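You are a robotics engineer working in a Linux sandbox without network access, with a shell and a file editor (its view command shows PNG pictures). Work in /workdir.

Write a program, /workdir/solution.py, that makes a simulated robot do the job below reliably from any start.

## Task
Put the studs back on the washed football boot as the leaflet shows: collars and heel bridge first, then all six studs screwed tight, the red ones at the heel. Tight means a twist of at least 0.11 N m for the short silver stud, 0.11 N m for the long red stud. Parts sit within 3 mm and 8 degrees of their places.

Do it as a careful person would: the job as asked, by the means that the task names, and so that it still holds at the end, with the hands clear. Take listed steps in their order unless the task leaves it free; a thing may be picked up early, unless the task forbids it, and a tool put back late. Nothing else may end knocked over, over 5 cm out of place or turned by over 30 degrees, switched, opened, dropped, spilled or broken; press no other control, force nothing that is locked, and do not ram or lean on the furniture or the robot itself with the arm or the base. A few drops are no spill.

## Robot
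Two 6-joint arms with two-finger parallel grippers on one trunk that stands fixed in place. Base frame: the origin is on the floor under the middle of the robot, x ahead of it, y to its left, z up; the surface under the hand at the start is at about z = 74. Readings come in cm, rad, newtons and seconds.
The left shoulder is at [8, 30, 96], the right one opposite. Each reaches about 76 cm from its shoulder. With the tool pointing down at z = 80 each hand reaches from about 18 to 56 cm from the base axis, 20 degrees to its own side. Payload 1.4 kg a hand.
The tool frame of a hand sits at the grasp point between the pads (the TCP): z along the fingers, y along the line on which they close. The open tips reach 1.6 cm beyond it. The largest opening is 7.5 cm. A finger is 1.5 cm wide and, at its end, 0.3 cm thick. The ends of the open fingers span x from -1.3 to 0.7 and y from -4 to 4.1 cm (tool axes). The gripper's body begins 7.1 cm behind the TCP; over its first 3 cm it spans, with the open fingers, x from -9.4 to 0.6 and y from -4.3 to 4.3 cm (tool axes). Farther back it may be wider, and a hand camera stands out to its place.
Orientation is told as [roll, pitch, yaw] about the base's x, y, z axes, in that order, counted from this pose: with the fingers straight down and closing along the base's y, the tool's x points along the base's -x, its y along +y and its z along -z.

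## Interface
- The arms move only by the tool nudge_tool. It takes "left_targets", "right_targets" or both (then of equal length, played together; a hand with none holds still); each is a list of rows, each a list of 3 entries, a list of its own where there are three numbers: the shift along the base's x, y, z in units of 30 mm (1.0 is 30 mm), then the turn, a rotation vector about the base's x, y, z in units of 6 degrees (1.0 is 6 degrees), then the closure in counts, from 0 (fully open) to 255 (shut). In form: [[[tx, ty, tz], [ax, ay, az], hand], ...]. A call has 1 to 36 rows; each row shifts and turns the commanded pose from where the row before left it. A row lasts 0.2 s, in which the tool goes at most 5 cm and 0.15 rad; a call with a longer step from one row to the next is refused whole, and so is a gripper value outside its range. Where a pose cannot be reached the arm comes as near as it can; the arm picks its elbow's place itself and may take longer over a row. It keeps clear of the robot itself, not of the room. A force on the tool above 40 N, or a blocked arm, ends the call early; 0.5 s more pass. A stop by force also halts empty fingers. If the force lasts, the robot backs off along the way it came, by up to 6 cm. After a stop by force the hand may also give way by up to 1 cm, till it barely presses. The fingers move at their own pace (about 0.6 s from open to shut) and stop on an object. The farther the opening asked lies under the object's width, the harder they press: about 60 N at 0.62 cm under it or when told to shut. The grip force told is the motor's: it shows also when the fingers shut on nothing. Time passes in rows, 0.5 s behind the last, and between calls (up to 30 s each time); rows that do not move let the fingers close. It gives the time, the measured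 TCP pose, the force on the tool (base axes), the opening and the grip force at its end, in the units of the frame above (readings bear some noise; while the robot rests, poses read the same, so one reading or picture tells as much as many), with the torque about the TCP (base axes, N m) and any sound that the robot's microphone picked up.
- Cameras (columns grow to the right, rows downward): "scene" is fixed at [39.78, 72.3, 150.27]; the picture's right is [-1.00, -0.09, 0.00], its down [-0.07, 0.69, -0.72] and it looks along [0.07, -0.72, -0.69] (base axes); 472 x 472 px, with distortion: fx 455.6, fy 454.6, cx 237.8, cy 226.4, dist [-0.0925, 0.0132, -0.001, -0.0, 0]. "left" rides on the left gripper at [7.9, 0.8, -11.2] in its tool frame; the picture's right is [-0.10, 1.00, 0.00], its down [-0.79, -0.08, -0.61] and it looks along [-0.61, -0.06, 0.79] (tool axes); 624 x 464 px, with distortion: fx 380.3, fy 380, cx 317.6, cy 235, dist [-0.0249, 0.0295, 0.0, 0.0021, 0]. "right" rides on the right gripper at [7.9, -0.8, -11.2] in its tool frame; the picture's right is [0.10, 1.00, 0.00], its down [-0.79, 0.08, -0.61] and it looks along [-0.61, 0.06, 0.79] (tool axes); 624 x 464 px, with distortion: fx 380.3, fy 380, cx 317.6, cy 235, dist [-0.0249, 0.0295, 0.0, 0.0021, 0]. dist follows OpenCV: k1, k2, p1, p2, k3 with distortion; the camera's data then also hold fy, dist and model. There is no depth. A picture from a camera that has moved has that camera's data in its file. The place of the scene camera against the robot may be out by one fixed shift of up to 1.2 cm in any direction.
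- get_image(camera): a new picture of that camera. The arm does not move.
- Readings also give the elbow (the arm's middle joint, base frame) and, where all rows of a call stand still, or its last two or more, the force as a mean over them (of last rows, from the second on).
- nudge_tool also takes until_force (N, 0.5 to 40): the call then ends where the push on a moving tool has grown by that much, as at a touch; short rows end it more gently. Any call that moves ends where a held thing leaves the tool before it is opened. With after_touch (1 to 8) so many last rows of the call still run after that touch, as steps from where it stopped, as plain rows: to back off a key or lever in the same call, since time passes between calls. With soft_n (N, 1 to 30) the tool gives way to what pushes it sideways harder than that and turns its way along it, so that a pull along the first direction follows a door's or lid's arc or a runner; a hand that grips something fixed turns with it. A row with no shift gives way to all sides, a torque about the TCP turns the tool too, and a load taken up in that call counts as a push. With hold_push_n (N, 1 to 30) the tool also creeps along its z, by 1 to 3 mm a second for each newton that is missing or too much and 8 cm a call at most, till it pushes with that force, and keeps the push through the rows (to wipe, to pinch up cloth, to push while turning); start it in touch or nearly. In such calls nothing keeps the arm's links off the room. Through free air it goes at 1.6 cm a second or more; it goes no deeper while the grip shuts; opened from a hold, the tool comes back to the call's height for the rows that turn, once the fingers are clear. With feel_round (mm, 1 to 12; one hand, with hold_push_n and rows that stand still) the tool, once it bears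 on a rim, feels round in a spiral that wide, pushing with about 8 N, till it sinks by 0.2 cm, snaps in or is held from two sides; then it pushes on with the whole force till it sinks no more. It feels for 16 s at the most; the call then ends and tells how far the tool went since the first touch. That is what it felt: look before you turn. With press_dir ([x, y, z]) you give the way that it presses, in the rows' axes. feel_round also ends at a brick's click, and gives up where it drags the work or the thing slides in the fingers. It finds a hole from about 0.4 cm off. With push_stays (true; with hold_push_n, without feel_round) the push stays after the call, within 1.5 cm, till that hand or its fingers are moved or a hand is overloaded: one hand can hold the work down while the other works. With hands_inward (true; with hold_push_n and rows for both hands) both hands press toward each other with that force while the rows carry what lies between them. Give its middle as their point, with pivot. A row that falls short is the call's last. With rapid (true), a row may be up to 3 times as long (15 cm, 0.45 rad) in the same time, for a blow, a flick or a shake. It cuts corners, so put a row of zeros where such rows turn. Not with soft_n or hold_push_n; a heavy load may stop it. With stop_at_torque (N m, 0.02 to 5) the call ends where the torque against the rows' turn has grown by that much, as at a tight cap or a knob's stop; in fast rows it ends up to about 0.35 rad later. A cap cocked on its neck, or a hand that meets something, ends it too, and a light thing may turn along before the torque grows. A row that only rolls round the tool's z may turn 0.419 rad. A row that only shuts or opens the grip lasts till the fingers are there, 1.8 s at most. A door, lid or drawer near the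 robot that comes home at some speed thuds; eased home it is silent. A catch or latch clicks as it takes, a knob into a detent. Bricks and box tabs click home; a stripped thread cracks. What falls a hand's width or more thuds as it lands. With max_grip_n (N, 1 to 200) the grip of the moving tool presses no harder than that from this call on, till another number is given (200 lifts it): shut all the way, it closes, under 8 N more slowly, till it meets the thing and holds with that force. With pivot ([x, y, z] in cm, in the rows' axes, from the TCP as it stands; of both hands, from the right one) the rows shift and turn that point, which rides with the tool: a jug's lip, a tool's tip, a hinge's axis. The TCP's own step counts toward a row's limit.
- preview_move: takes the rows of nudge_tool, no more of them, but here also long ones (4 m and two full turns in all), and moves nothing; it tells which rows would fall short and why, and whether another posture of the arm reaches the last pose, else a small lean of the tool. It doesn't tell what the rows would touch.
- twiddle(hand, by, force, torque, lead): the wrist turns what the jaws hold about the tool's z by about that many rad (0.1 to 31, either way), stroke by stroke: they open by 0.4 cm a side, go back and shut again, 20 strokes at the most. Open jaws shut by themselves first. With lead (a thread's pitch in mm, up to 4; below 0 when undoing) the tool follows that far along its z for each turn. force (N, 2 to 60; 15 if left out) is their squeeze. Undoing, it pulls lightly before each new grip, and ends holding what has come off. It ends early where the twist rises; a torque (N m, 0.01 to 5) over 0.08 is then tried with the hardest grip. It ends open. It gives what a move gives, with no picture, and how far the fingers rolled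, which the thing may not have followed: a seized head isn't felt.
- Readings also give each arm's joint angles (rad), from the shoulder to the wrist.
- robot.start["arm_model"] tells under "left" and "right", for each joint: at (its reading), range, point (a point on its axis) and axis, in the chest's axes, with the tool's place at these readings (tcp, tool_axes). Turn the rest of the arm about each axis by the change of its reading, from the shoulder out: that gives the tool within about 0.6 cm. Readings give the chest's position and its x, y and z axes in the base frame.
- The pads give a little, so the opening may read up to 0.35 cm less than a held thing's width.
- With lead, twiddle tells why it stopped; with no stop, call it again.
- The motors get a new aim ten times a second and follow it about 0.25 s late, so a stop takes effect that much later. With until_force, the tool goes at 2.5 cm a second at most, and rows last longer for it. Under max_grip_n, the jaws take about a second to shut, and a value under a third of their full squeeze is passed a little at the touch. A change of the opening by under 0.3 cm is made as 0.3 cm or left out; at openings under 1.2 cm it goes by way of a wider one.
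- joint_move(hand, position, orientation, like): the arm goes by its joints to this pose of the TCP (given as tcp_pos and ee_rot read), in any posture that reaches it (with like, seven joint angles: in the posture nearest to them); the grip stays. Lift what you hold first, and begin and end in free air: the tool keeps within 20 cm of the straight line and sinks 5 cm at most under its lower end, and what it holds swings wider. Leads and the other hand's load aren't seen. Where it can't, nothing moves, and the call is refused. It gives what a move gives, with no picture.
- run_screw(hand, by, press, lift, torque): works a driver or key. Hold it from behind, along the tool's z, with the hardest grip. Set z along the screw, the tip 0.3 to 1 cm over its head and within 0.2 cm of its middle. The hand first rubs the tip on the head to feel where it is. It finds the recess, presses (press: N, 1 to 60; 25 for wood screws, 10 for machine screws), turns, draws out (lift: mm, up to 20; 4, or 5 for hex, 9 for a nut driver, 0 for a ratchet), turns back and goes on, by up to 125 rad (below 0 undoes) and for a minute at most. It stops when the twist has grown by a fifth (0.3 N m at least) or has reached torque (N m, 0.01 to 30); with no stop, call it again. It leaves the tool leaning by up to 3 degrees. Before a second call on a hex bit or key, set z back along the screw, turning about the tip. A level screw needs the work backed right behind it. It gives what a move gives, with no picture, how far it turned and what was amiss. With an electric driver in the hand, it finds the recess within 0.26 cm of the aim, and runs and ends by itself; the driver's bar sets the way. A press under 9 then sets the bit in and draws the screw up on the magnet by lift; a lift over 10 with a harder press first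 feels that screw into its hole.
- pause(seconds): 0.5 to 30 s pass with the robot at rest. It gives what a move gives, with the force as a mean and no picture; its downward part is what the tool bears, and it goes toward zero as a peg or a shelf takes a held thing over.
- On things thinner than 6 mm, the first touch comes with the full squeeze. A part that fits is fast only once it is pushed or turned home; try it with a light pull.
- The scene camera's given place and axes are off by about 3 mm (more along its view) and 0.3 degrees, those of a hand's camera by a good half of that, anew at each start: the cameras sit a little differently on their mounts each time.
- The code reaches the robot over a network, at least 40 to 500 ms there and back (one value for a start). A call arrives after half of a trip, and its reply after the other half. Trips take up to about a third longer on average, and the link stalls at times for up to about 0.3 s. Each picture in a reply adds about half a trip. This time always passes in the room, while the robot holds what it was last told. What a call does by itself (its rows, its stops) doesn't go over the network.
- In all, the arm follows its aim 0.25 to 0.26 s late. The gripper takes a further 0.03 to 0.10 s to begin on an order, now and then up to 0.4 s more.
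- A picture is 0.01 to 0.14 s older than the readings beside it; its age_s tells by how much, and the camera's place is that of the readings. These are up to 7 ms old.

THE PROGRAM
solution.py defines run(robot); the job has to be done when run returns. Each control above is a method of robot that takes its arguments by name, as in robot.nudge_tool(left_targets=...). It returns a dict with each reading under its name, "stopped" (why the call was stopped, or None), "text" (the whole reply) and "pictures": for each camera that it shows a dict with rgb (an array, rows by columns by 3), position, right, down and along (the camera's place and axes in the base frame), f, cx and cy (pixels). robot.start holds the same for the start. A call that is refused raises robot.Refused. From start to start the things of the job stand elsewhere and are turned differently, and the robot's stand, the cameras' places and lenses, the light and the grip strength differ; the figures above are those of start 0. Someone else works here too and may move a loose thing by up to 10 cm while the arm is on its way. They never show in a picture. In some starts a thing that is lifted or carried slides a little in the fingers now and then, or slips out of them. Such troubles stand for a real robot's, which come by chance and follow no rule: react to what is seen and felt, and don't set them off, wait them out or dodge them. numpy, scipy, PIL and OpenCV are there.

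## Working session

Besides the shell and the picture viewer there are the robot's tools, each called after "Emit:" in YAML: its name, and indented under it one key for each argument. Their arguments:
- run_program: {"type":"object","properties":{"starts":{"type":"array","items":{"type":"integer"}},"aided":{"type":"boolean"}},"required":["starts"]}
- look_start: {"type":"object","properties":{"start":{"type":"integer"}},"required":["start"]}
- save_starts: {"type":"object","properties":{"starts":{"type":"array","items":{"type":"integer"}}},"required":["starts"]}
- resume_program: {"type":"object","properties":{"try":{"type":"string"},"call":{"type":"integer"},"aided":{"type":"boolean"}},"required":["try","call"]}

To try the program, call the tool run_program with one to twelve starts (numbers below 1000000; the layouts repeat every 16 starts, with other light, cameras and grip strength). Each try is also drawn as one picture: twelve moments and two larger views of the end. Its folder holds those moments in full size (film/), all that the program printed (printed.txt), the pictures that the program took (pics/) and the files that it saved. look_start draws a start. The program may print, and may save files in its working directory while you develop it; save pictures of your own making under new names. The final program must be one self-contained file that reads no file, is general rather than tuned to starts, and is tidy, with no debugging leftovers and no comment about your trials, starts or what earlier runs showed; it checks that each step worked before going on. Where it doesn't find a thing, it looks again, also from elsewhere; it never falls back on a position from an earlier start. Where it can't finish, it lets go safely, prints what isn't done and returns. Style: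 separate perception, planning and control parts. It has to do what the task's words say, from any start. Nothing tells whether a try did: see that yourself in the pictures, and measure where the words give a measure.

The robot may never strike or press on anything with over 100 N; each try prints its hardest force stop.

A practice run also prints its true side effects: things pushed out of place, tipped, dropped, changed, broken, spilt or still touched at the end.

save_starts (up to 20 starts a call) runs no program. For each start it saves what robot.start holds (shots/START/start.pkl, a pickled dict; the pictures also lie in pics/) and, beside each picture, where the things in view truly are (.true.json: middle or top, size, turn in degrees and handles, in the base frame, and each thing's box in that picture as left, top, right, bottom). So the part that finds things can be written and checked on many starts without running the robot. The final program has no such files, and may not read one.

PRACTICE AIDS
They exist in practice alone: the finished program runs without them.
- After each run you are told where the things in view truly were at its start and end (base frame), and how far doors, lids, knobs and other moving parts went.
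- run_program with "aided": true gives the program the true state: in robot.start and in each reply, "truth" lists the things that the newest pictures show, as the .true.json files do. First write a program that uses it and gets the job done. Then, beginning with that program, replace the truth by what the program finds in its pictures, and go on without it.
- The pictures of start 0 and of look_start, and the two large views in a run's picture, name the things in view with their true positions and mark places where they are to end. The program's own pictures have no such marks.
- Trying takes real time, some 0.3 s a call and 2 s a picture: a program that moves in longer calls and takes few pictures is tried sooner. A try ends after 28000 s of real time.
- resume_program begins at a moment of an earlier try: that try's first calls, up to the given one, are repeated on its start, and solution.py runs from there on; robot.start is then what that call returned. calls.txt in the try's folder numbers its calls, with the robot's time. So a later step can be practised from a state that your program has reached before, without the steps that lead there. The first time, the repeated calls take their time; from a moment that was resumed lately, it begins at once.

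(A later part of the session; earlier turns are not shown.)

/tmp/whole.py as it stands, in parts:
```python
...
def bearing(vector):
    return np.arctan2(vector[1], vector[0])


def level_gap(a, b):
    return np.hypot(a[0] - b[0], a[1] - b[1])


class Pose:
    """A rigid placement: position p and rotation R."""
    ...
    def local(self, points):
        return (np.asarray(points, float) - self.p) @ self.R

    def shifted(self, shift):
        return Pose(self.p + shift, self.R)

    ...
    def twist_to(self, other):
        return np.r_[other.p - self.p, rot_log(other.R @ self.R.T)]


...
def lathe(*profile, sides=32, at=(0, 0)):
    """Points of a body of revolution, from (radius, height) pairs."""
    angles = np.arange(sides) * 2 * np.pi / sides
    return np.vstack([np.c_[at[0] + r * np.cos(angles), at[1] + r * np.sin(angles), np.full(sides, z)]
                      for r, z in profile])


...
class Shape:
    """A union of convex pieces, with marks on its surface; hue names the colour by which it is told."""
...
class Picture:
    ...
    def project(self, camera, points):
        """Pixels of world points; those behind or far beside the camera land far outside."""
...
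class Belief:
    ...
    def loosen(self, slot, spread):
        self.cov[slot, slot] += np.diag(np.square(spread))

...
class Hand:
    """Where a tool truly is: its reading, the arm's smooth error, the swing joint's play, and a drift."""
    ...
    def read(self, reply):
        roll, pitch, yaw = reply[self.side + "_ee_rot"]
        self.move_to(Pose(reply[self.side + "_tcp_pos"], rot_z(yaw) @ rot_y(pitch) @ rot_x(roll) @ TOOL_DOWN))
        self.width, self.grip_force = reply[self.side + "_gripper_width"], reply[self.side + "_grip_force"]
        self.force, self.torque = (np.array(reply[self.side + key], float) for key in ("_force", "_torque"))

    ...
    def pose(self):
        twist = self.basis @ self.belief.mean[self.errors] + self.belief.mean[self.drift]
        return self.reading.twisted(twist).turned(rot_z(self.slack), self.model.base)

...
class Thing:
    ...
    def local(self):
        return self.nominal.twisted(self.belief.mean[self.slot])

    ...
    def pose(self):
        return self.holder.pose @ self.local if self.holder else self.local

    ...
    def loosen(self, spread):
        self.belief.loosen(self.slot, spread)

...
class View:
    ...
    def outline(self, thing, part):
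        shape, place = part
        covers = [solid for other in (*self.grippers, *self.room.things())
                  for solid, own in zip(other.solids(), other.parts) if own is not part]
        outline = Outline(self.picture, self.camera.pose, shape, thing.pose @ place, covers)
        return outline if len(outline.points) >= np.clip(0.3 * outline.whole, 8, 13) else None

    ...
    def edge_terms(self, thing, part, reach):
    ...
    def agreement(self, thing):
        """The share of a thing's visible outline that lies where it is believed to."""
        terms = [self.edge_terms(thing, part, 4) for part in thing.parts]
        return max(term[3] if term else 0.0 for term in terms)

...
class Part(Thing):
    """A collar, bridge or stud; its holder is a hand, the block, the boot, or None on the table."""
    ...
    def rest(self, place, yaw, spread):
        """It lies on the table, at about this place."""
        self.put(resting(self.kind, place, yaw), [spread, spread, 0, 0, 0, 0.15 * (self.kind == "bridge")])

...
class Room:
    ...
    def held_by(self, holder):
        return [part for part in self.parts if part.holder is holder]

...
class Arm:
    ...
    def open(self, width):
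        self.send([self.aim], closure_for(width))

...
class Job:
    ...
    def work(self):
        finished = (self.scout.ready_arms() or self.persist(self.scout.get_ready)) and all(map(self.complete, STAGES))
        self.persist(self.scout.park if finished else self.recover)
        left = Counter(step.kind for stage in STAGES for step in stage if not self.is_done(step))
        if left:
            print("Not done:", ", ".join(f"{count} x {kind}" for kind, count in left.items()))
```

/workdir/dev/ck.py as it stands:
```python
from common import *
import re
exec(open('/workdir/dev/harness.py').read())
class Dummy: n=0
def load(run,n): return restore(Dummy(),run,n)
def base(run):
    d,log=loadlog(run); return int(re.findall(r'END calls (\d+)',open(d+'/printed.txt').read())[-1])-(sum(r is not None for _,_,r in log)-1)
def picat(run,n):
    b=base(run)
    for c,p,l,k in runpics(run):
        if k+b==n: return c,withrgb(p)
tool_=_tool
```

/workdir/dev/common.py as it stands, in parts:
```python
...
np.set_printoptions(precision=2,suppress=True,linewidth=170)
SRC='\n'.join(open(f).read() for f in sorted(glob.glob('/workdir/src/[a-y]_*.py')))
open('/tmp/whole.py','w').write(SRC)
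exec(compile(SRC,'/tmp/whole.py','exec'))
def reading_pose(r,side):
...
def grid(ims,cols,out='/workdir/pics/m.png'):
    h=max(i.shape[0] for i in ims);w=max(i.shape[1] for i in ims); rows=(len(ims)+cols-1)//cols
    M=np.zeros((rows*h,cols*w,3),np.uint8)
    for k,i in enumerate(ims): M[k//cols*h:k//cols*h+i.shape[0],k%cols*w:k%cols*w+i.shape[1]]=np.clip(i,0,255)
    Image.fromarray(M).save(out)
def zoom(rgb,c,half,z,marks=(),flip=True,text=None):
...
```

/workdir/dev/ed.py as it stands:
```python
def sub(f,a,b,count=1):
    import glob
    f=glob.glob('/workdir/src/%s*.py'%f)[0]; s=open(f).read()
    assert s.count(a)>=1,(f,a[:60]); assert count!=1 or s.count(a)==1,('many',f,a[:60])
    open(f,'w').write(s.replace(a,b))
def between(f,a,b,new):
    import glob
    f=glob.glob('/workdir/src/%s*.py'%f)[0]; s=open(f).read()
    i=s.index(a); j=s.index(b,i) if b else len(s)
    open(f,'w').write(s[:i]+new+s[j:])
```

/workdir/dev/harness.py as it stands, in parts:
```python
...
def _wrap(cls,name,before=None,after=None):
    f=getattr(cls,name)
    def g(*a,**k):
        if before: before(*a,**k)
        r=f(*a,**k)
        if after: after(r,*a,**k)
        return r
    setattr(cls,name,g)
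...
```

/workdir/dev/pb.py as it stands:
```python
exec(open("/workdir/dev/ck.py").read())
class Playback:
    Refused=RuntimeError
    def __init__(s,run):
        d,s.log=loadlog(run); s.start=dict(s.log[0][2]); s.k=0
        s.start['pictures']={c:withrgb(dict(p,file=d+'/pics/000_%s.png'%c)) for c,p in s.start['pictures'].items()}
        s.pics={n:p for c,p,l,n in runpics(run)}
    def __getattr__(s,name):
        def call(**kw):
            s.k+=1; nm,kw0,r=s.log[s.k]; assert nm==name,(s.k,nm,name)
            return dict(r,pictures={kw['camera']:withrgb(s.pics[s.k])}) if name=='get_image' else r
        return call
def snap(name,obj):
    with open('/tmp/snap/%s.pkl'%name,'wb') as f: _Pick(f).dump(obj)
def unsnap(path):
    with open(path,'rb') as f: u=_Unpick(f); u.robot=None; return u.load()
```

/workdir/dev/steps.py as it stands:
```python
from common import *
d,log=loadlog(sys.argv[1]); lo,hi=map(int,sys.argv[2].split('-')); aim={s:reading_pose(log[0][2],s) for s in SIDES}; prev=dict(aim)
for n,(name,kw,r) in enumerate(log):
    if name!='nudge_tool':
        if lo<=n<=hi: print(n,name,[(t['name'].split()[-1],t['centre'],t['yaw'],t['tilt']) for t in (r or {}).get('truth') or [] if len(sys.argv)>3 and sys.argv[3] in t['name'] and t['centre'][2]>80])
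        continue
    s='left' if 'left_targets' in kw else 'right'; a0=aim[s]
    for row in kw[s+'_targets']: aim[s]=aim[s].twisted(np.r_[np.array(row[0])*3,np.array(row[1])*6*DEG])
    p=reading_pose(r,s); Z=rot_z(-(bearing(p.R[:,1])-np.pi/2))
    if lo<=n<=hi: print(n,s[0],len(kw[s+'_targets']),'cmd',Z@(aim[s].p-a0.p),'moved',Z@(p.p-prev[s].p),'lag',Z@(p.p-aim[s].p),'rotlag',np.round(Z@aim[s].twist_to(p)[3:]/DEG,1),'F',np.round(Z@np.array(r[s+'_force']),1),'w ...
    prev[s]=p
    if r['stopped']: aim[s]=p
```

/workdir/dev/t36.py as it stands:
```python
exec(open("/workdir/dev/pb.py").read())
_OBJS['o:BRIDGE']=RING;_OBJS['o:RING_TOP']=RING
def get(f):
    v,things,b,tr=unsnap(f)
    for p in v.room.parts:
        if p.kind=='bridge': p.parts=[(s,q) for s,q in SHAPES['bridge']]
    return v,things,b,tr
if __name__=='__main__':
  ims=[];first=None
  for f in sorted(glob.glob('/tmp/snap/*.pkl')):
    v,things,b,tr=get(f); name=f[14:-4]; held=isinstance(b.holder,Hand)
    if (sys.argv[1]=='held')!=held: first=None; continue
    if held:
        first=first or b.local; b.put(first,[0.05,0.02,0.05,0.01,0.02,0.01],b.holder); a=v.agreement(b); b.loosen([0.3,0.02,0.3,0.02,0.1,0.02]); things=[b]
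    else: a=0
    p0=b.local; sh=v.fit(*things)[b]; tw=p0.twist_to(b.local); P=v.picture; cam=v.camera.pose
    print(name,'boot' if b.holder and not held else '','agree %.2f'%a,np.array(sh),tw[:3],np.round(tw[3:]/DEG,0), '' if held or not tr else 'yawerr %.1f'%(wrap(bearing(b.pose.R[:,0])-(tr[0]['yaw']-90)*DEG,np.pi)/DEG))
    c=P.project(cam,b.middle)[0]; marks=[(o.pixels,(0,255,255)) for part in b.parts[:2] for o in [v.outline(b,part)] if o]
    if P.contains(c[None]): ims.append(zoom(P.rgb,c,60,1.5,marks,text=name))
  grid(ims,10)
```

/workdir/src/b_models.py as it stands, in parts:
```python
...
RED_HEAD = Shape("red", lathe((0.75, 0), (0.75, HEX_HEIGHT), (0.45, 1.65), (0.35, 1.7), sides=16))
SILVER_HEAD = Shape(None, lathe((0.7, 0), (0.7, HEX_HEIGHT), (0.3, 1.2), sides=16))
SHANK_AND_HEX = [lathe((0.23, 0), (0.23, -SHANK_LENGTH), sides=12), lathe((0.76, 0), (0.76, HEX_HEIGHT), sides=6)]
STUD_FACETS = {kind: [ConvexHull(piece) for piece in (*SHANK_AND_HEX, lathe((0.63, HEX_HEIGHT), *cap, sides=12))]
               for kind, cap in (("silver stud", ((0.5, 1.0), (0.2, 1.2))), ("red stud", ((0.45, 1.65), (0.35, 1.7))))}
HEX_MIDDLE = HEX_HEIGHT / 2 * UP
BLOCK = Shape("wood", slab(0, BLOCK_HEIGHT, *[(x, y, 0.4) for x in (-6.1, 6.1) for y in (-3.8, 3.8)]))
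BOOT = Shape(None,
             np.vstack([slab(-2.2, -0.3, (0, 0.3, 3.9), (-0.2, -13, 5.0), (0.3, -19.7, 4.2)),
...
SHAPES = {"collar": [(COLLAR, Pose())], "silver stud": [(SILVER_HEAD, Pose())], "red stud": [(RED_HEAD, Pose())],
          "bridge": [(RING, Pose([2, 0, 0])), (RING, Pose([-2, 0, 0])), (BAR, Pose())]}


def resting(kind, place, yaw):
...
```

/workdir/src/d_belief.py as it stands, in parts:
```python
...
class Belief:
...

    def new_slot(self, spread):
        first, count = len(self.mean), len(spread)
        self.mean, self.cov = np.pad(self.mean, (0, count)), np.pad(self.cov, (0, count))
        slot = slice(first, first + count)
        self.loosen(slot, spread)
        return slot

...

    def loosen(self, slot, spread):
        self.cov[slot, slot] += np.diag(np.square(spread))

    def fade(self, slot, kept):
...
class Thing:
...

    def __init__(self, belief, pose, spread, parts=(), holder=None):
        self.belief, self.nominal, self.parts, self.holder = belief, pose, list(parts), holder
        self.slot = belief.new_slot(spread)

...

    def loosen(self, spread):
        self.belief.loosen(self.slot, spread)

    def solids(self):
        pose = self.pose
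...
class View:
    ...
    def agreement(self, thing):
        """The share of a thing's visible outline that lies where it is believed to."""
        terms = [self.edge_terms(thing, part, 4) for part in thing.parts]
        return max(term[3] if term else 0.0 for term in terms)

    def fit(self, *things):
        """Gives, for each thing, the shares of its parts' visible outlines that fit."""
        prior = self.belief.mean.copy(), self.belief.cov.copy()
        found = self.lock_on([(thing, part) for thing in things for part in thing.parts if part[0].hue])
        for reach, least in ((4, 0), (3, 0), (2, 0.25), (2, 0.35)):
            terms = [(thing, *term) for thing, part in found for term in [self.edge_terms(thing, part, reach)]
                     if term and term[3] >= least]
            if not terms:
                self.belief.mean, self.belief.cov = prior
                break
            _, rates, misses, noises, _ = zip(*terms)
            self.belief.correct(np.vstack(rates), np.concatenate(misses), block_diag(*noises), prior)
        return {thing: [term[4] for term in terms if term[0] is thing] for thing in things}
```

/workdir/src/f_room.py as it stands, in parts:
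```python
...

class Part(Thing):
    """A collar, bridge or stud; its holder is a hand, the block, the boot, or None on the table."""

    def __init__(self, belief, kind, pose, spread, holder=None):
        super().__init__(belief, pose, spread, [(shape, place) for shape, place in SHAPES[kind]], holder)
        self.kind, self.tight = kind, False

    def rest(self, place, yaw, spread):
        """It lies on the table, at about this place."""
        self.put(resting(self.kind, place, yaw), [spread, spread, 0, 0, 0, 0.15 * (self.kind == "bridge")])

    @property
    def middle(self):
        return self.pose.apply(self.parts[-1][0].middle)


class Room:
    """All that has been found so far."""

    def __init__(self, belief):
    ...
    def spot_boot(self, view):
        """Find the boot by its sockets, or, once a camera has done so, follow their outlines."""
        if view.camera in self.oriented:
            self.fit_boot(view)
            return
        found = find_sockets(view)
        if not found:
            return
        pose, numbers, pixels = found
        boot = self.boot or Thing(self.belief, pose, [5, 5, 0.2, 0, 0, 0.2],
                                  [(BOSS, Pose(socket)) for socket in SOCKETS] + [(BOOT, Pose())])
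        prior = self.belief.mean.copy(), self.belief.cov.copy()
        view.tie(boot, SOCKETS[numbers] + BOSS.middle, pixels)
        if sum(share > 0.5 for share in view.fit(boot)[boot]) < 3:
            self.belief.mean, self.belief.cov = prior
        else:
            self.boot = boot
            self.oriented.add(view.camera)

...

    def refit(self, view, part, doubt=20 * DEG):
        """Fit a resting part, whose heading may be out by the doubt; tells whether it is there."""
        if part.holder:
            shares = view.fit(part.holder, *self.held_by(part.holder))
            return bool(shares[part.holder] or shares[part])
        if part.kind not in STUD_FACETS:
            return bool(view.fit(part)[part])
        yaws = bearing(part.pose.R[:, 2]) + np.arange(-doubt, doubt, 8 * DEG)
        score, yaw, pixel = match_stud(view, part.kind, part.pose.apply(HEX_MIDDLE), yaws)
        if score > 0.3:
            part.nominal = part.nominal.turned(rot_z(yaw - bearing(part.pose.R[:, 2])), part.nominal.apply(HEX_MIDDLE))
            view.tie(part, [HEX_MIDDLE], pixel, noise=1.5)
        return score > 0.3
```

View /workdir/pics/m.png

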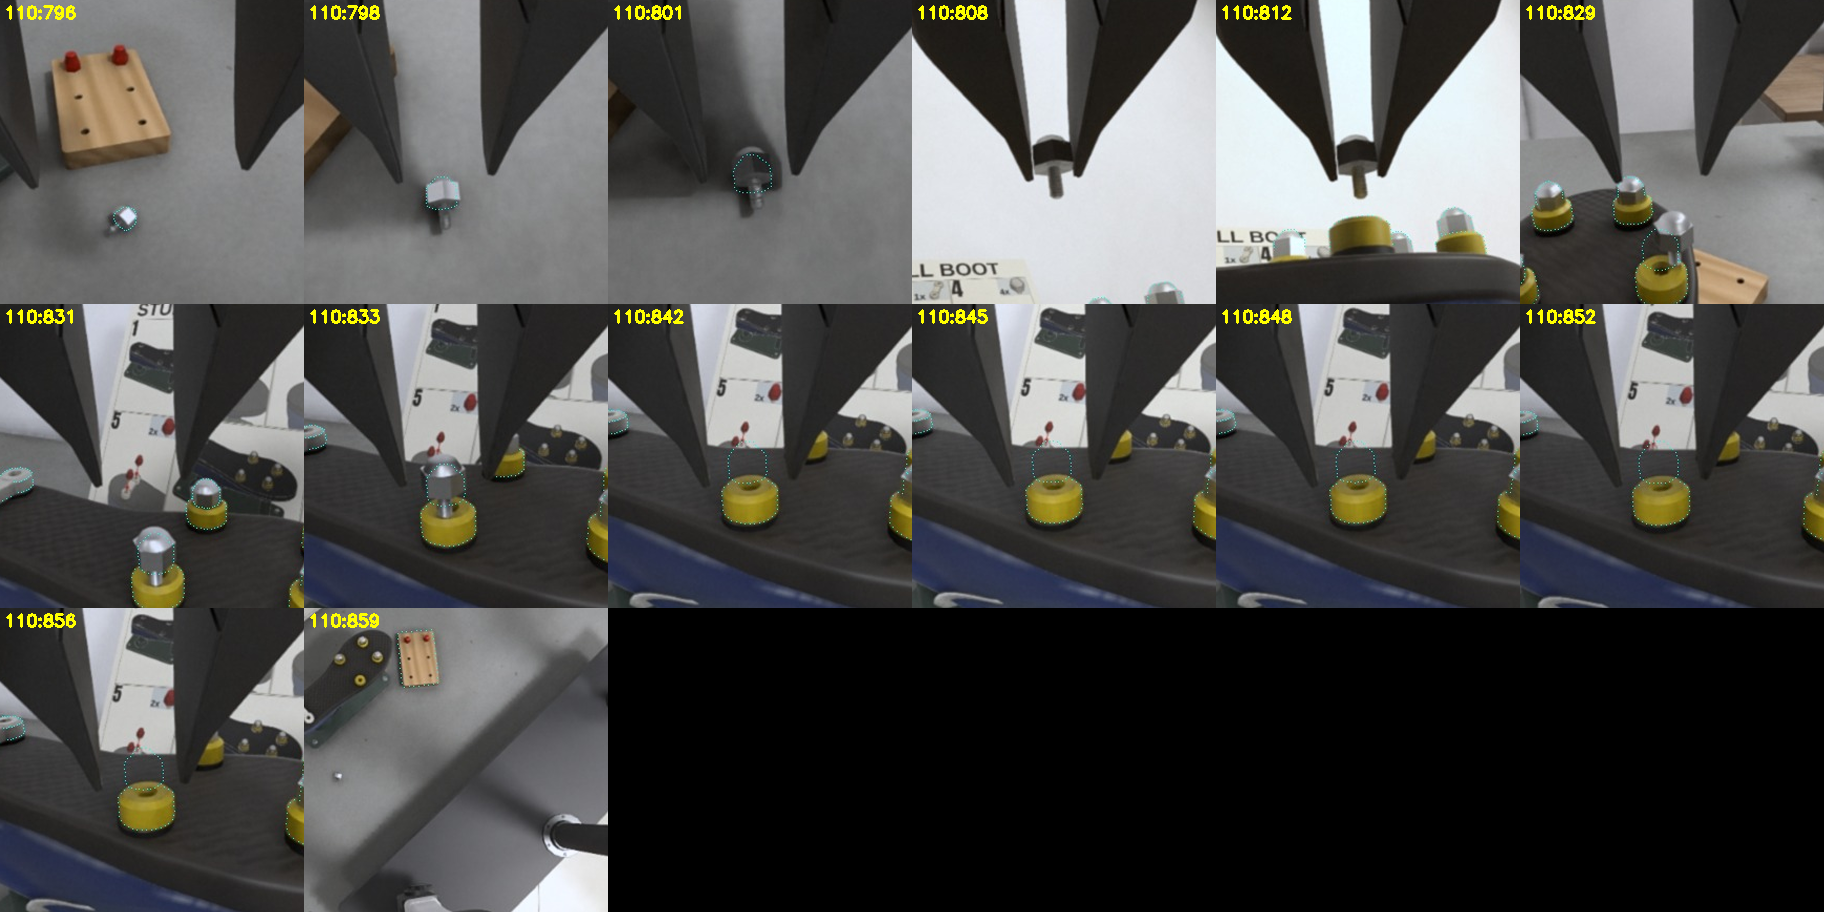

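```bash
cd /workdir/dev; python steps.py 027_110 804-833 silver | cut -c1-250 | sed 's/(.stud., \[5[^)]*), //g; s/(.stud., \[48[^)]*),\? \?//g'; python steps.py 027_110 902-922 silver | cut -c1-250| sed 's/(.stud., \[5[^)]*), //g; s/(.stud., \[48[^)]*),\? \?//g';  awk '$1>=902 && $1<=925' ../runs/027_start110/trace.txt | cut -c1-150
```

```text
804 l 5 cmd [0.  0.  2.5] moved [-0.23 -0.28  1.78] lag [-0.17 -0.35 -0.29] rotlag [-0.8  0.1 -0.4] F [-0.6 -0.9 -1.8] w 1.47 
805 l 4 cmd [-1.03 -8.12  7.71] moved [-0.91 -7.87  8.09] lag [-0.05 -0.11  0.09] rotlag [-0.3 -0.3 -0.5] F [ 3.1  2.7 -0.2] w 1.47 
806 l 16 cmd [10.95 15.99 20.45] moved [10.9  15.93 20.39] lag [-0.18 -0.06  0.03] rotlag [ 0.9  0.2 -0.7] F [ 2.2 -0.   1.5] w 1.47 
807 l 3 cmd [ 0.  0. -9.] moved [ 0.01  0.04 -8.54] lag [-0.17 -0.02  0.49] rotlag [ 0.6 -0.5 -0.7] F [0.6 0.  2.8] w 1.47 
808 get_image [('stud', [46.1, 9.1, 95.4], 60.0, 1), ('stud', [52.4, 3.0, 90.3], -88.0, 0)]
809 l 2 cmd [ 0.26  0.09 -2.97] moved [ 0.18  0.16 -3.02] lag [-0.25  0.06  0.44] rotlag [ 0.6 -0.2 -0.4] F [-2.1 -0.7  3. ] w 1.47 
810 l 1 cmd [ 0.08 -0.28  0.14] moved [ 0.05 -0.37 -0.17] lag [-0.27 -0.03  0.13] rotlag [ 0.8  0.1 -0.3] F [-0.9  0.  -0.2] w 1.47 
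811 l 1 cmd [0.   0.31 0.23] moved [0.02 0.22 0.1 ] lag [-0.26 -0.12 -0.  ] rotlag [ 0.5 -0.  -0.3] F [-0.5  0.3 -0.6] w 1.47 
812 get_image [('stud', [46.4, 9.0, 92.2], 61.0, 1), ('stud', [52.4, 3.0, 90.3], -88.0, 0)]
813 l 1 cmd [ 0.04  0.12 -0.25] moved [ 0.07  0.02 -0.07] lag [-0.23 -0.21  0.18] rotlag [ 0.5  0.1 -0.3] F [-3.6  0.2  2.7] w 1.47 
814 l 1 cmd [-0.05  0.12 -0.14] moved [-0.01  0.19 -0.07] lag [-0.19 -0.14  0.25] rotlag [ 0.5 -0.  -0.2] F [-0.1  0.7  1. ] w 1.47 
815 l 1 cmd [-0.01 -0.3  -0.25] moved [-0.03 -0.16 -0.26] lag [-0.21 -0.    0.24] rotlag [ 0.6 -0.  -0.3] F [0.5 0.5 1.8] w 1.47 
816 l 1 cmd [ 0.   -0.12 -0.25] moved [ 0.02 -0.03 -0.24] lag [-0.2   0.09  0.25] rotlag [ 0.6 -0.  -0.3] F [0.4 0.6 1.6] w 1.47 
817 l 1 cmd [ 0.    0.   -0.25] moved [ 0.03 -0.02 -0.15] lag [-0.17  0.07  0.35] rotlag [ 0.6 -0.1 -0.3] F [-0.3  0.7  1.3] w 1.47 
818 l 1 cmd [-0.08 -0.   -0.25] moved [-0.03 -0.07 -0.21] lag [-0.11  0.    0.39] rotlag [ 0.6 -0.4 -0.3] F [-0.6  0.2  1.6] w 1.47 
819 l 1 cmd [-0.08 -0.   -0.25] moved [-0.01 -0.04 -0.02] lag [-0.04 -0.04  0.62] rotlag [ 0.6 -0.9 -0.2] F [-0.4  0.2 -2.8] w 1.47 
820 l 1 cmd [-0.08 -0.   -0.25] moved [-0.01  0.05 -0.05] lag [0.03 0.02 0.82] rotlag [ 0.7 -1.1 -0.3] F [0.4 0.  0.7] w 1.47 
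821 l 1 cmd [0.02 0.01 0.58] moved [-0.09 -0.03  0.16] lag [-0.08 -0.02  0.41] rotlag [ 0.6 -0.8 -0.2] F [ 0.5  0.4 -1.5] w 1.47 
822 l 1 cmd [ 0.    0.   -0.25] moved [ 0.01  0.04 -0.06] lag [-0.07  0.02  0.6 ] rotlag [ 0.7 -0.8 -0.2] F [-0.8 -0.2  2.1] w 1.47 
823 l 9 cmd [-0.38  0.8   0.  ] moved [-0.42  0.52 -0.38] lag [-0.1  -0.31  0.22] rotlag [ 0.4 -0.4 -0.5] F [ 1.1 -2.4 -1.9] w 1.47 
824 l 1 cmd [-0.07 -0.22  0.15] moved [ 0.02 -0.03  0.01] lag [-0.01 -0.12  0.08] rotlag [ 0.4 -0.4 -0.4] F [ 1.   1.8 -0.8] w 1.47 
825 l 1 cmd [0. 0. 0.] moved [ 0.01 -0.01 -0.01] lag [ 0.   -0.13  0.07] rotlag [ 0.4 -0.4 -0.5] F [ 2.3  1.1 -0.9] w 3.17 
826 l 4 cmd [0. 0. 3.] moved [-0.1  -0.19  2.77] lag [-0.1  -0.32 -0.16] rotlag [-0.1 -0.2 -0.5] F [ 1.1 -0.2 -3.6] w 3.17 
827 l 3 cmd [-1.84 -5.01  8.84] moved [-1.87 -4.86  9.12] lag [-0.12 -0.18  0.12] rotlag [ 0.4 -0.1 -0.5] F [ 1.4  0.6 -2.6] w 3.17 
828 l 10 cmd [ 1.8   6.79 -8.45] moved [ 1.7   6.72 -8.19] lag [-0.18 -0.26  0.38] rotlag [ 0.1 -0.2 -0.5] F [-2.2 -8.5 -3.2] w 2.87 
829 get_image [('stud', [46.0, 8.8, 91.4], 16.0, 0), ('stud', [52.4, 3.0, 90.3], -88.0, 0)]
830 l 16 cmd [-0.97 -0.23 -0.12] moved [-0.88 -0.28 -0.29] lag [-0.05  0.24  0.22] rotlag [-0.4 -0.3 -0.6] F [-0.8  3.5 -2.4] w 2.87 
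831 get_image [('stud', [46.0, 8.8, 91.4], 16.0, 0), ('stud', [52.4, 3.0, 90.3], -88.0, 0)]
832 l 3 cmd [-0.09 -0.39 -3.22] moved [-0.05 -0.41 -2.97] lag [-0.    0.22  0.47] rotlag [-0.2 -0.4 -0.7] F [1.  0.1 0.2] w 2.87 
833 get_image [('stud', [46.0, 8.8, 91.4], 16.0, 0), ('stud', [52.4, 3.0, 90.3], -88.0, 0)]
902 get_image [('stud', [46.4, 9.1, 94.4], -64.0, 3), ('stud', [52.4, 3.0, 90.3], -88.0, 0)]
903 l 2 cmd [ 0.03 -0.29 -2.52] moved [-0.02 -0.21 -2.7 ] lag [-0.63  1.01  0.72] rotlag [-2.1  0.4  1.1] F [-2.7  0.   2.8] w 1.47 
904 get_image [('stud', [46.4, 9.1, 91.7], -63.0, 3), ('stud', [52.4, 3.0, 90.3], -88.0, 0)]
905 l 1 cmd [ 0.08  0.22 -0.23] moved [ 0.04  0.13 -0.24] lag [-0.67  0.92  0.71] rotlag [-1.9  0.3  1.3] F [-0.4 -0.6  2.9] w 1.47 
906 l 1 cmd [0.   0.16 0.08] moved [-0.02  0.14  0.01] lag [-0.7   0.9   0.64] rotlag [-2.2  0.3  0.9] F [-0.9  0.1 -0.9] w 1.47 
907 l 1 cmd [ 0.01  0.02 -0.25] moved [ 0.03  0.03 -0.13] lag [-0.68  0.91  0.76] rotlag [-2.2  0.3  0.8] F [-1.5 -0.3  1. ] w 1.47 
908 l 1 cmd [-0.01 -0.   -0.25] moved [ 0.07  0.01 -0.16] lag [-0.6   0.92  0.85] rotlag [-2.2  0.1  0.9] F [-0.2 -1.3  0.2] w 1.47 
909 l 1 cmd [ 0.    0.   -0.25] moved [ 0.04  0.01 -0.26] lag [-0.57  0.93  0.84] rotlag [-2.2  0.2  0.8] F [ 0.3 -0.2  2.2] w 1.45 
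910 l 1 cmd [ 0.    0.   -0.25] moved [ 0.01 -0.01 -0.09] lag [-0.56  0.92  1.  ] rotlag [-2.3  0.   0.8] F [-2.3 -0.6  5. ] w 1.44 
911 l 1 cmd [ 0.    0.   -0.25] moved [-0.   -0.07 -0.02] lag [-0.56  0.85  1.23] rotlag [-2.2 -0.4  0.6] F [-6.8 -0.6  4.9] w 1.44 
912 l 1 cmd [-0.08 -0.   -0.25] moved [-0.03 -0.01 -0.01] lag [-0.51  0.85  1.47] rotlag [-2.2 -0.9  0.7] F [-2.5 -0.2  4.5] w 1.44 
913 l 1 cmd [-0.08 -0.   -0.25] moved [-0.02  0.06 -0.04] lag [-0.46  0.9   1.68] rotlag [-2.1 -1.5  0.7] F [-3.9 -0.7  4. ] w 1.43 
914 l 14 cmd [0. 0. 0.] moved [ 0.09 -0.04  0.04] lag [-0.36  0.87  1.72] rotlag [-2.  -1.6  0.8] F [-0.8 -0.2  1.3] w 1.29 
915 l 1 cmd [-0.08 -0.   -0.25] moved [ 0.01 -0.05 -0.04] lag [-0.27  0.82  1.93] rotlag [-2.  -1.8  0.8] F [-3.1  0.   5.7] w 1.29 
916 get_image [('stud', [46.7, 9.0, 90.8], -90.0, 0), ('stud', [52.4, 3.0, 90.3], -88.0, 0)]
917 l 1 cmd [0.21 0.02 0.86] moved [0.03 0.05 0.09] lag [-0.46  0.85  1.16] rotlag [-2.1 -0.8  0.8] F [ 1.  -0.2 -2.8] w 1.28 
918 l 1 cmd [0.  0.  0.8] moved [0.02 0.03 0.05] lag [-0.44  0.88  0.41] rotlag [-2.2  0.5  0.9] F [ 6.1 -0.5 -5. ] w 1.28 
919 l 1 cmd [-0.5  -0.05  0.61] moved [-0.09 -0.09  0.15] lag [-0.04  0.84 -0.05] rotlag [-2.3  1.2  0.7] F [ 19.2   1.8 -14. ] w 1.28 
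920 l 1 cmd [-0.39 -0.04  0.46] moved [-0.25  0.09  0.18] lag [ 0.1   0.97 -0.32] rotlag [-2.4  2.2  0.9] F [ 19.9   0.3 -10.8] w 1.28 
921 l 1 cmd [-0.09 -0.03  0.2 ] moved [-0.15 -0.01  0.06] lag [ 0.05  1.   -0.46] rotlag [-2.4  2.6  0.9] F [ 19.5   0.7 -11.2] w 1.28 
922 l 1 cmd [ 0.02 -0.15 -0.25] moved [-0.11 -0.17 -0.03] lag [-0.08  0.98 -0.24] rotlag [-2.4  2.2  0.9] F [14.9  2.1 -1.1] w 1.28 
902  fit co1.00 | co1.00 | co0.86 | co1.00
904  fit co1.00 | co1.00
913 lowered [ 0.12 -0.    0.18] l p [45.22  9.84 91.75] lag [ 0.15 -0.06  0.95] F [-3.7  1.5  4. ] w 1.43
915 lowered [0.22 0.09 0.17] l p [45.35  9.88 91.74] lag [ 0.26 -0.23  1.2 ] F [-2.6  1.6  5.7] w 1.29
916  fit co0.67 | co1.00
```

```bash
cd /workdir/dev; sed -i "s#glob.glob('/workdir/src/\[a-y\]_\*.py')#glob.glob(os.environ.get('SRC','/workdir/src')+'/[a-y]_*.py')#; s#open('/tmp/whole.py','w').write(SRC)#WHOLE='/tmp/whole%s.py'%('_old' if os.environ.get('SRC') else ''); open(WHOLE,'w').write(SRC)#; s#compile(SRC,'/tmp/whole.py'#compile(SRC,WHOLE#" common.py; mkdir -p /tmp/snap2; cat > playback2.py <<'E'
exec(open("/workdir/dev/pb.py").read())
run=sys.argv[1]; R=Log(Playback(run)); stop=int(sys.argv[2])
def hook(r,room,v,*things):
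    if R.n>stop: sys.exit()
    b=[t for t in room.parts if 'stud' in t.kind and isinstance(t.holder,Hand)]
    if b:
        v.picture.maps={}; tr=[t for t in R.log[-1][2].get('truth') or [] if 'stud' in t['name'] and 'collar' not in t['name'] and level_gap(t['centre'],b[0].pose.p)<3]
        snap('../snap2/%s_%04d'%(run,R.n),(v,things,b[0],tr))
_wrap(Room,'fit_boot',after=hook)
Job(R).work()
E
export SRC=/tmp/src_ctx6; (for r in 97:800 98:1100; do python playback2.py 027_${r%%:*} ${r##*:} >/dev/null 2>&1; done) & (for r in 104:1000 110:1100; do python playback2.py 027_${r%%:*} ${r##*:} >/dev/null 2>&1; done); wait; ls /tmp/snap2 | wc -l
```

```text
75
```

```bash
cd /workdir/dev; cat > /tmp/e.py <<'E'
from ed import *
between('b','RING = ','BAR =','''RING = Shape("white", lathe((1.02, 0), (1.06, 0.05), (1.06, 0.8), (0.87, COLLAR_HEIGHT)),
             marks=[lathe(circle) for circle in ((1.06, 0.8), (0.87, COLLAR_HEIGHT), (0.43, COLLAR_HEIGHT))])
''')
between('b','SILVER_HEAD =','HEX_MIDDLE =','''SILVER_HEAD = Shape(None, lathe((0.7, 0), (0.7, HEX_HEIGHT), (0.3, 1.2), sides=16))
SHANK = lathe((0.23, 0), (0.23, -SHANK_LENGTH), sides=12)
SILVER_CAP, RED_CAP = (lathe((0.63, HEX_HEIGHT), *cap, sides=12) for cap in (((0.5, 1.0), (0.2, 1.2)), ((0.45, 1.65), (0.35, 1.7))))
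WHOLE_SILVER_STUD = Shape("white", SHANK, lathe((0.7, 0), (0.7, HEX_HEIGHT), sides=16), SILVER_CAP, marks=[lathe((0.7, 0))])
STUD_FACETS = {kind: [ConvexHull(piece) for piece in (SHANK, lathe((0.76, 0), (0.76, HEX_HEIGHT), sides=6), cap)]
               for kind, cap in (("silver stud", SILVER_CAP), ("red stud", RED_CAP))}
''')
sub('b','''(BAR, Pose())]}
''','''(BAR, Pose())]}
HELD_SHAPES = {**SHAPES, "silver stud": [(WHOLE_SILVER_STUD, Pose())]}
''')
sub('d','''    def new_slot(self, spread):''','''    @property
    def state(self):
        return self.mean.copy(), self.cov.copy()

    def restore(self, state):
        self.mean, self.cov = state

    def new_slot(self, spread):''')
sub('d','''    def loosen(self, slot, spread):
        self.cov[slot, slot] += np.diag(np.square(spread))
''','''    def loosen(self, slot, spread, *directions):
        rows = np.vstack([np.diag(spread), *directions])
        self.cov[slot, slot] += rows.T @ rows
''')
sub('d','''    def loosen(self, spread):
        self.belief.loosen(self.slot, spread)

''','')
sub('d','prior = self.belief.mean.copy(), self.belief.cov.copy()','prior = self.belief.state',2)
sub('d','self.belief.mean, self.belief.cov = prior','self.belief.restore(prior)')
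sub('f','prior = self.belief.mean.copy(), self.belief.cov.copy()','prior = self.belief.state')
sub('f','self.belief.mean, self.belief.cov = prior','self.belief.restore(prior)')
sub('d','''        terms = [self.edge_terms(thing, part, 4) for part in thing.parts]
''','''        terms = [self.edge_terms(thing, part, 4) for part in thing.parts if part[0].hue]
''')
sub('d','''        return {thing: [term[4] for term in terms if term[0] is thing] for thing in things}
''','''        return {thing: [term[4] for term in terms if term[0] is thing] for thing in things}

    def fit_widely(self, things, slot, *spreads):
        """Fit with more doubt about one slot; the result is kept, and True given, only where an outline fits well."""
        prior = self.belief.state
        self.belief.loosen(slot, *spreads)
        good = any(share > 0.65 for shares in self.fit(*things).values() for share in shares)
        if not good:
            self.belief.restore(prior)
        return good
''')
sub('d','''    def __init__(self, belief, pose, spread, parts=(), holder=None):
        self.belief, self.nominal, self.parts, self.holder = belief, pose, list(parts), holder
''','''    def __init__(self, belief, pose, spread, parts=(), holder=None):
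        self.belief, self.nominal, self.parts, self.holder = belief, pose, parts, holder
''')
between('f','class Part(Thing):','    def rest(','''class Part(Thing):
    """A collar, bridge or stud; its holder is a hand, the block, the boot, or None on the table."""

    def __init__(self, belief, kind, pose, spread, holder=None):
        super().__init__(belief, pose, spread, SHAPES[kind], holder)
        self.kind, self.tight = kind, False

    def put(self, pose, spread, holder=None):
        super().put(pose, spread, holder)
        self.parts = (HELD_SHAPES if isinstance(holder, Hand) else SHAPES)[self.kind]

''')
between('f','    def refit(self','        yaws = bearing','''    def refit_held(self, view, part):
        """Follow a part that has slid in the fingers, which it does mostly downward."""
        if view.agreement(part) < 0.5:
            down = part.holder.pose.R[2] * [-1, 0, -1]
            view.fit_widely([part], part.slot, [0.1, 0.02, 0.1, 0.01, 0.06, 0.01], np.r_[0.3 * down, 0, 0, 0])

    def refit(self, view, part, doubt=20 * DEG):
        """Fit a resting part, whose heading may be out by the doubt; tells whether it is there."""
        if part.holder or part.kind not in STUD_FACETS:
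            things = [part.holder, *self.held_by(part.holder)] if part.holder else [part]
            return any(view.fit(*things).values()) or view.fit_widely(things, view.camera.holder.drift, 6 * Hand.DRIFT)
''')
E
PYTHONPATH=. python /tmp/e.py; cat > t41.py <<'E'
__name__="x"; exec(open("t36.py").read()); __name__="__main__"
ims=[]; rng=np.random.default_rng(0); slide=float(sys.argv[1])
for f in sorted(glob.glob('/tmp/snap2/*.pkl')):
    v,things,b,tr=get(f); name=f[15:-4]; b.parts=HELD_SHAPES[b.kind]; p0=b.local; R=b.holder.pose.R
    b.nominal=b.nominal.shifted(slide*R[2]*[1,0,1])
    a=v.agreement(b); v.room.refit_held(v,b); tw=p0.twist_to(b.local); P=v.picture; cam=v.camera.pose
    print(name,b.kind[:3],'t%.0f'%(np.arccos(-R[2,2])/DEG),'%.2f>%.2f'%(a,v.agreement(b)),R@tw[:3],'%.0f'%(tw[4]/DEG),end=' | ' if len(ims)%2==0 else '\n')
    c=P.project(cam,b.pose.p)[0]; marks=[(o.pixels,(0,255,255)) for part in b.parts[:2] for o in [v.outline(b,part)] if o]
    ims.append(zoom(P.rgb,c,42,1.7,marks,text=name))
grid(ims,13)
E
python t41.py 0
```

```text
104_0281 sil t32 0.31>0.65 [-0.17 -0.11  0.23] -5 | 104_0283 sil t33 0.32>0.32 [0. 0. 0.] 0
104_0419 sil t33 0.27>0.27 [0. 0. 0.] 0 | 104_0422 sil t33 0.29>0.29 [0. 0. 0.] 0
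104_0557 sil t32 0.41>0.41 [0. 0. 0.] 0 | 104_0560 sil t33 0.37>0.37 [0. 0. 0.] 0
104_0696 sil t33 0.31>0.31 [0. 0. 0.] 0 | 104_0698 sil t33 0.44>0.44 [0. 0. 0.] 0
104_0831 red t45 0.42>0.96 [-0.04  0.01  0.06] -0 | 104_0834 red t45 0.46>0.96 [-0.04  0.    0.06] -0
104_0970 red t39 0.95>0.95 [0. 0. 0.] 0 | 104_0974 red t40 0.95>0.95 [0. 0. 0.] 0
110_0356 sil t33 0.49>0.64 [-0.13  0.06  0.15] -5 | 110_0360 sil t33 0.49>0.73 [-0.23  0.12  0.24] -5
110_0492 sil t45 0.56>0.56 [0. 0. 0.] 0 | 110_0494 sil t44 0.61>0.61 [0. 0. 0.] 0
110_0635 sil t33 0.33>0.64 [-0.1  -0.09  0.19] -5 | 110_0637 sil t33 0.47>0.47 [0. 0. 0.] 0
110_0780 sil t33 0.40>0.40 [0. 0. 0.] 0 | 110_0782 sil t33 0.35>0.35 [0. 0. 0.] 0
110_0808 sil t81 0.25>0.81 [ 0.16 -0.13  0.28] 3 | 110_0812 sil t80 0.23>0.85 [ 0.14 -0.11  0.27] 2
110_0874 sil t33 0.25>0.25 [0. 0. 0.] 0 | 110_0876 sil t33 0.28>0.28 [0. 0. 0.] 0
110_0902 sil t80 0.30>0.73 [ 0.02  0.01 -0.31] 1 | 110_0904 sil t80 0.34>0.73 [-0.09  0.07 -0.33] 1
110_0916 sil t82 0.10>0.71 [-0.12  0.04 -0.36] -1 | 110_0933 sil t83 0.34>0.78 [ 0.04 -0.   -0.82] 2
110_1080 red t32 0.73>0.73 [0. 0. 0.] 0 | 110_1083 red t33 0.64>0.64 [0. 0. 0.] 0
97_0248 sil t32 0.50>0.50 [0. 0. 0.] 0 | 97_0250 sil t33 0.40>0.55 [-0.22  0.12  0.22] -6
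97_0287 sil t32 0.45>0.72 [-0.23  0.12  0.28] -5 | 97_0293 sil t35 0.39>0.72 [-0.15  0.1   0.27] -6
97_0300 sil t37 0.25>0.73 [ 0.09 -0.09  0.21] 0 | 97_0309 sil t34 0.28>0.71 [-0.26  0.12  0.31] 8
97_0318 sil t33 0.13>0.13 [0. 0. 0.] 0 | 97_0329 sil t31 0.23>0.75 [ 0.07 -0.08  0.24] -1
97_0338 sil t34 0.20>0.20 [0. 0. 0.] 0 | 97_0348 sil t34 0.18>0.65 [ 0.04 -0.05  0.24] 2
97_0356 sil t33 0.17>0.17 [0. 0. 0.] 0 | 97_0362 sil t33 0.07>0.07 [0. 0. 0.] 0
97_0365 sil t33 0.07>0.64 [ 0.08 -0.09  0.19] 5 | 97_0394 sil t32 0.34>0.70 [-0.29  0.14  0.35] -7
97_0400 sil t35 0.34>0.34 [0. 0. 0.] 0 | 97_0407 sil t35 0.39>0.39 [0. 0. 0.] 0
97_0416 sil t36 0.31>0.31 [0. 0. 0.] 0 | 97_0425 sil t37 0.16>0.16 [0. 0. 0.] 0
97_0436 sil t33 0.07>0.07 [0. 0. 0.] 0 | 97_0444 sil t33 0.21>0.21 [0. 0. 0.] 0
97_0453 sil t33 0.34>0.34 [0. 0. 0.] 0 | 97_0463 sil t34 0.10>0.10 [0. 0. 0.] 0
97_0469 sil t33 0.03>0.03 [0. 0. 0.] 0 | 97_0472 sil t33 0.03>0.03 [0. 0. 0.] 0
97_0506 sil t80 0.75>0.75 [0. 0. 0.] 0 | 97_0512 sil t82 0.60>0.60 [0. 0. 0.] 0
97_0519 sil t82 0.00>0.00 [0. 0. 0.] 0 | 97_0528 sil t81 0.00>0.00 [0. 0. 0.] 0
97_0538 sil t78 0.00>0.00 [0. 0. 0.] 0 | 97_0702 sil t33 0.21>0.21 [0. 0. 0.] 0
97_0704 sil t33 0.26>0.26 [0. 0. 0.] 0 | 97_0732 sil t80 0.26>0.87 [ 0.19 -0.09  0.29] 2
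97_0734 sil t80 0.23>0.87 [ 0.   -0.01  0.16] 5 | 98_0343 sil t33 0.40>0.40 [0. 0. 0.] 0
98_0346 sil t33 0.47>0.47 [0. 0. 0.] 0 | 98_0477 sil t33 0.58>0.58 [0. 0. 0.] 0
98_0479 sil t33 0.58>0.58 [0. 0. 0.] 0 | 98_0637 sil t33 0.47>0.67 [-0.19 -0.14  0.21] -6
98_0639 sil t33 0.45>0.65 [-0.23 -0.17  0.23] -6 | 98_0774 sil t32 0.47>0.69 [-0.18 -0.2   0.22] -5
98_0778 sil t33 0.45>0.67 [-0.17 -0.18  0.21] -6 | 98_0917 red t44 0.22>1.00 [-0.01  0.03  0.07] 1
98_0920 red t44 0.91>0.91 [0. 0. 0.] 0 | 98_1067 red t40 0.61>0.61 [0. 0. 0.] 0
98_1069 red t40 0.57>0.57 [0. 0. 0.] 0 | 
```

View /workdir/pics/m.png

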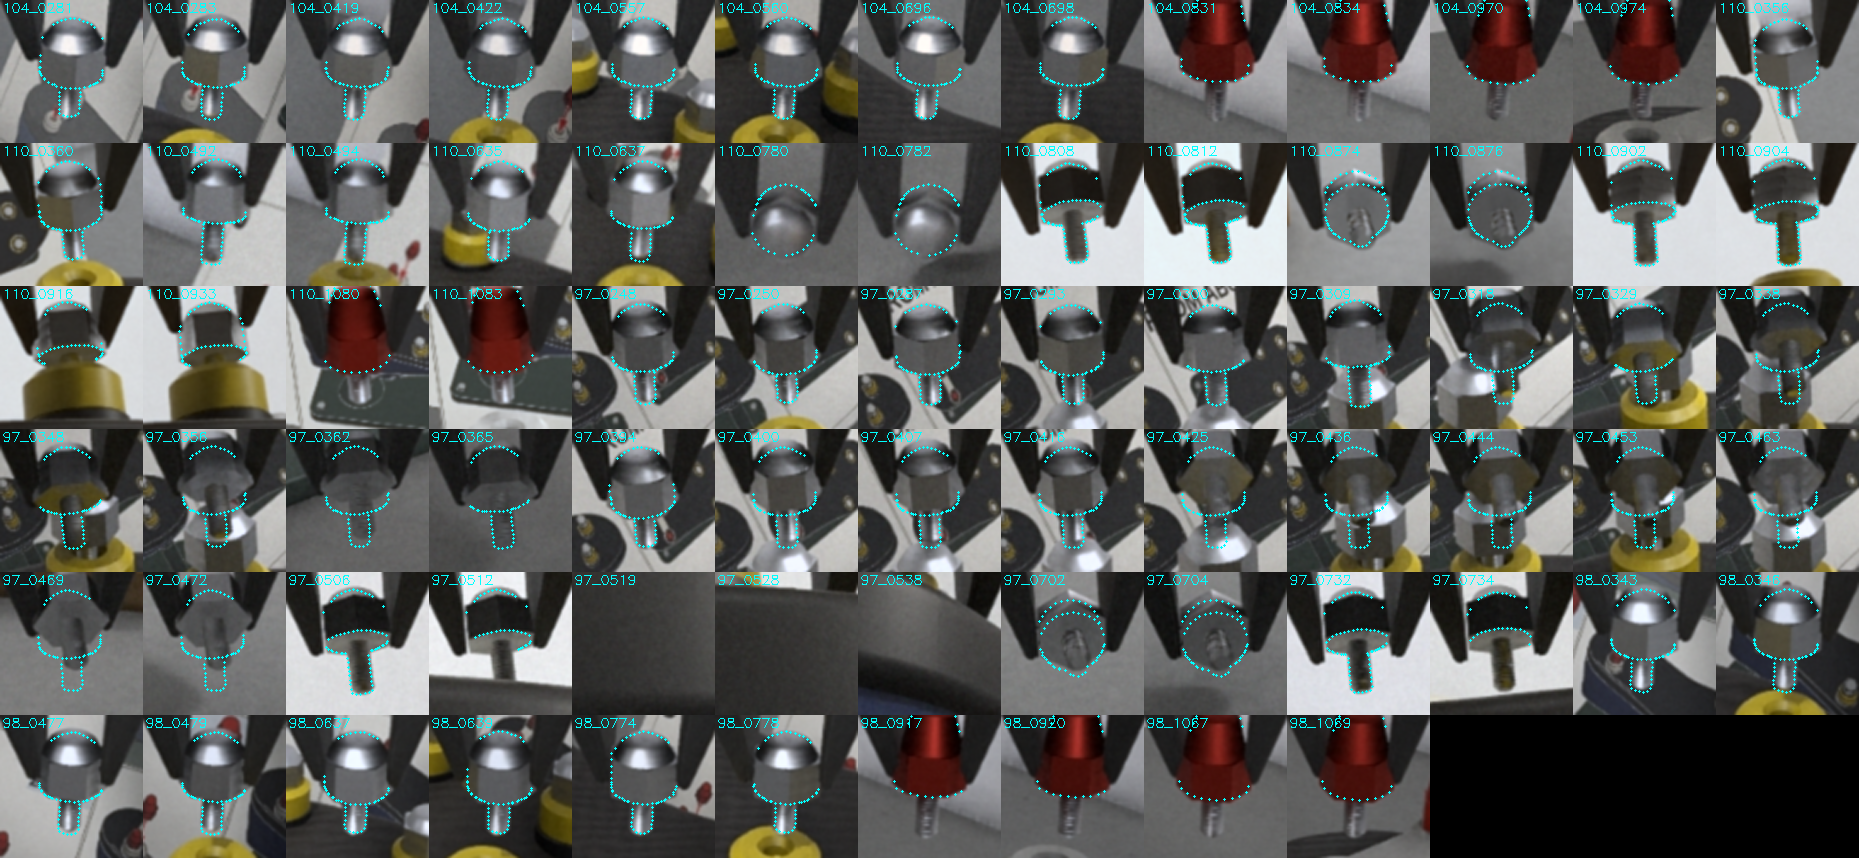

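```bash
cd /workdir/dev; cat > t42.py <<'E'
__name__="x"; exec(open("t36.py").read()); __name__="__main__"
ims=[]
for n in ('110_0808','110_0902','97_0506','104_0283','98_0479','110_0494','98_0346','104_0560'):
    v,things,b,tr=get('/tmp/snap2/027_%s.pkl'%n); b.parts=HELD_SHAPES[b.kind]; P=v.picture; cam=v.camera.pose
    if n[:5] in ('110_0',) and n!='110_0494': v.room.refit_held(v,b)
    print(n,b.holder.width,b.local.p, np.degrees(bearing(b.pose.R.T@b.holder.pose.R[:,1])))
    marks=[(o.pixels,(0,255,255)) for part in b.parts[:2] for o in [v.outline(b,part)] if o]
    ims.append(zoom(P.rgb,P.project(cam,b.pose.p)[0],39,5,marks,text=n))
grid(ims,4)
E
python t42.py
```

```text
110_0808 1.47 [ 0.23 -0.03  1.44] 89.87505672616247
110_0902 1.47 [0.9  0.01 1.28] 90.06957365109349
97_0506 1.46 [0.55 0.   1.29] 89.9999992498273
104_0283 1.44 [0.72 0.   1.9 ] 79.99999679676003
98_0479 1.29 [ 0.57 -0.    1.85] 70.00000007069228
110_0494 1.29 [ 0.76 -0.    1.79] -20.000001597261964
98_0346 1.44 [0.64 0.   1.8 ] 79.99999862327459
104_0560 1.29 [0.65 0.   1.82] 69.99999857184737
```

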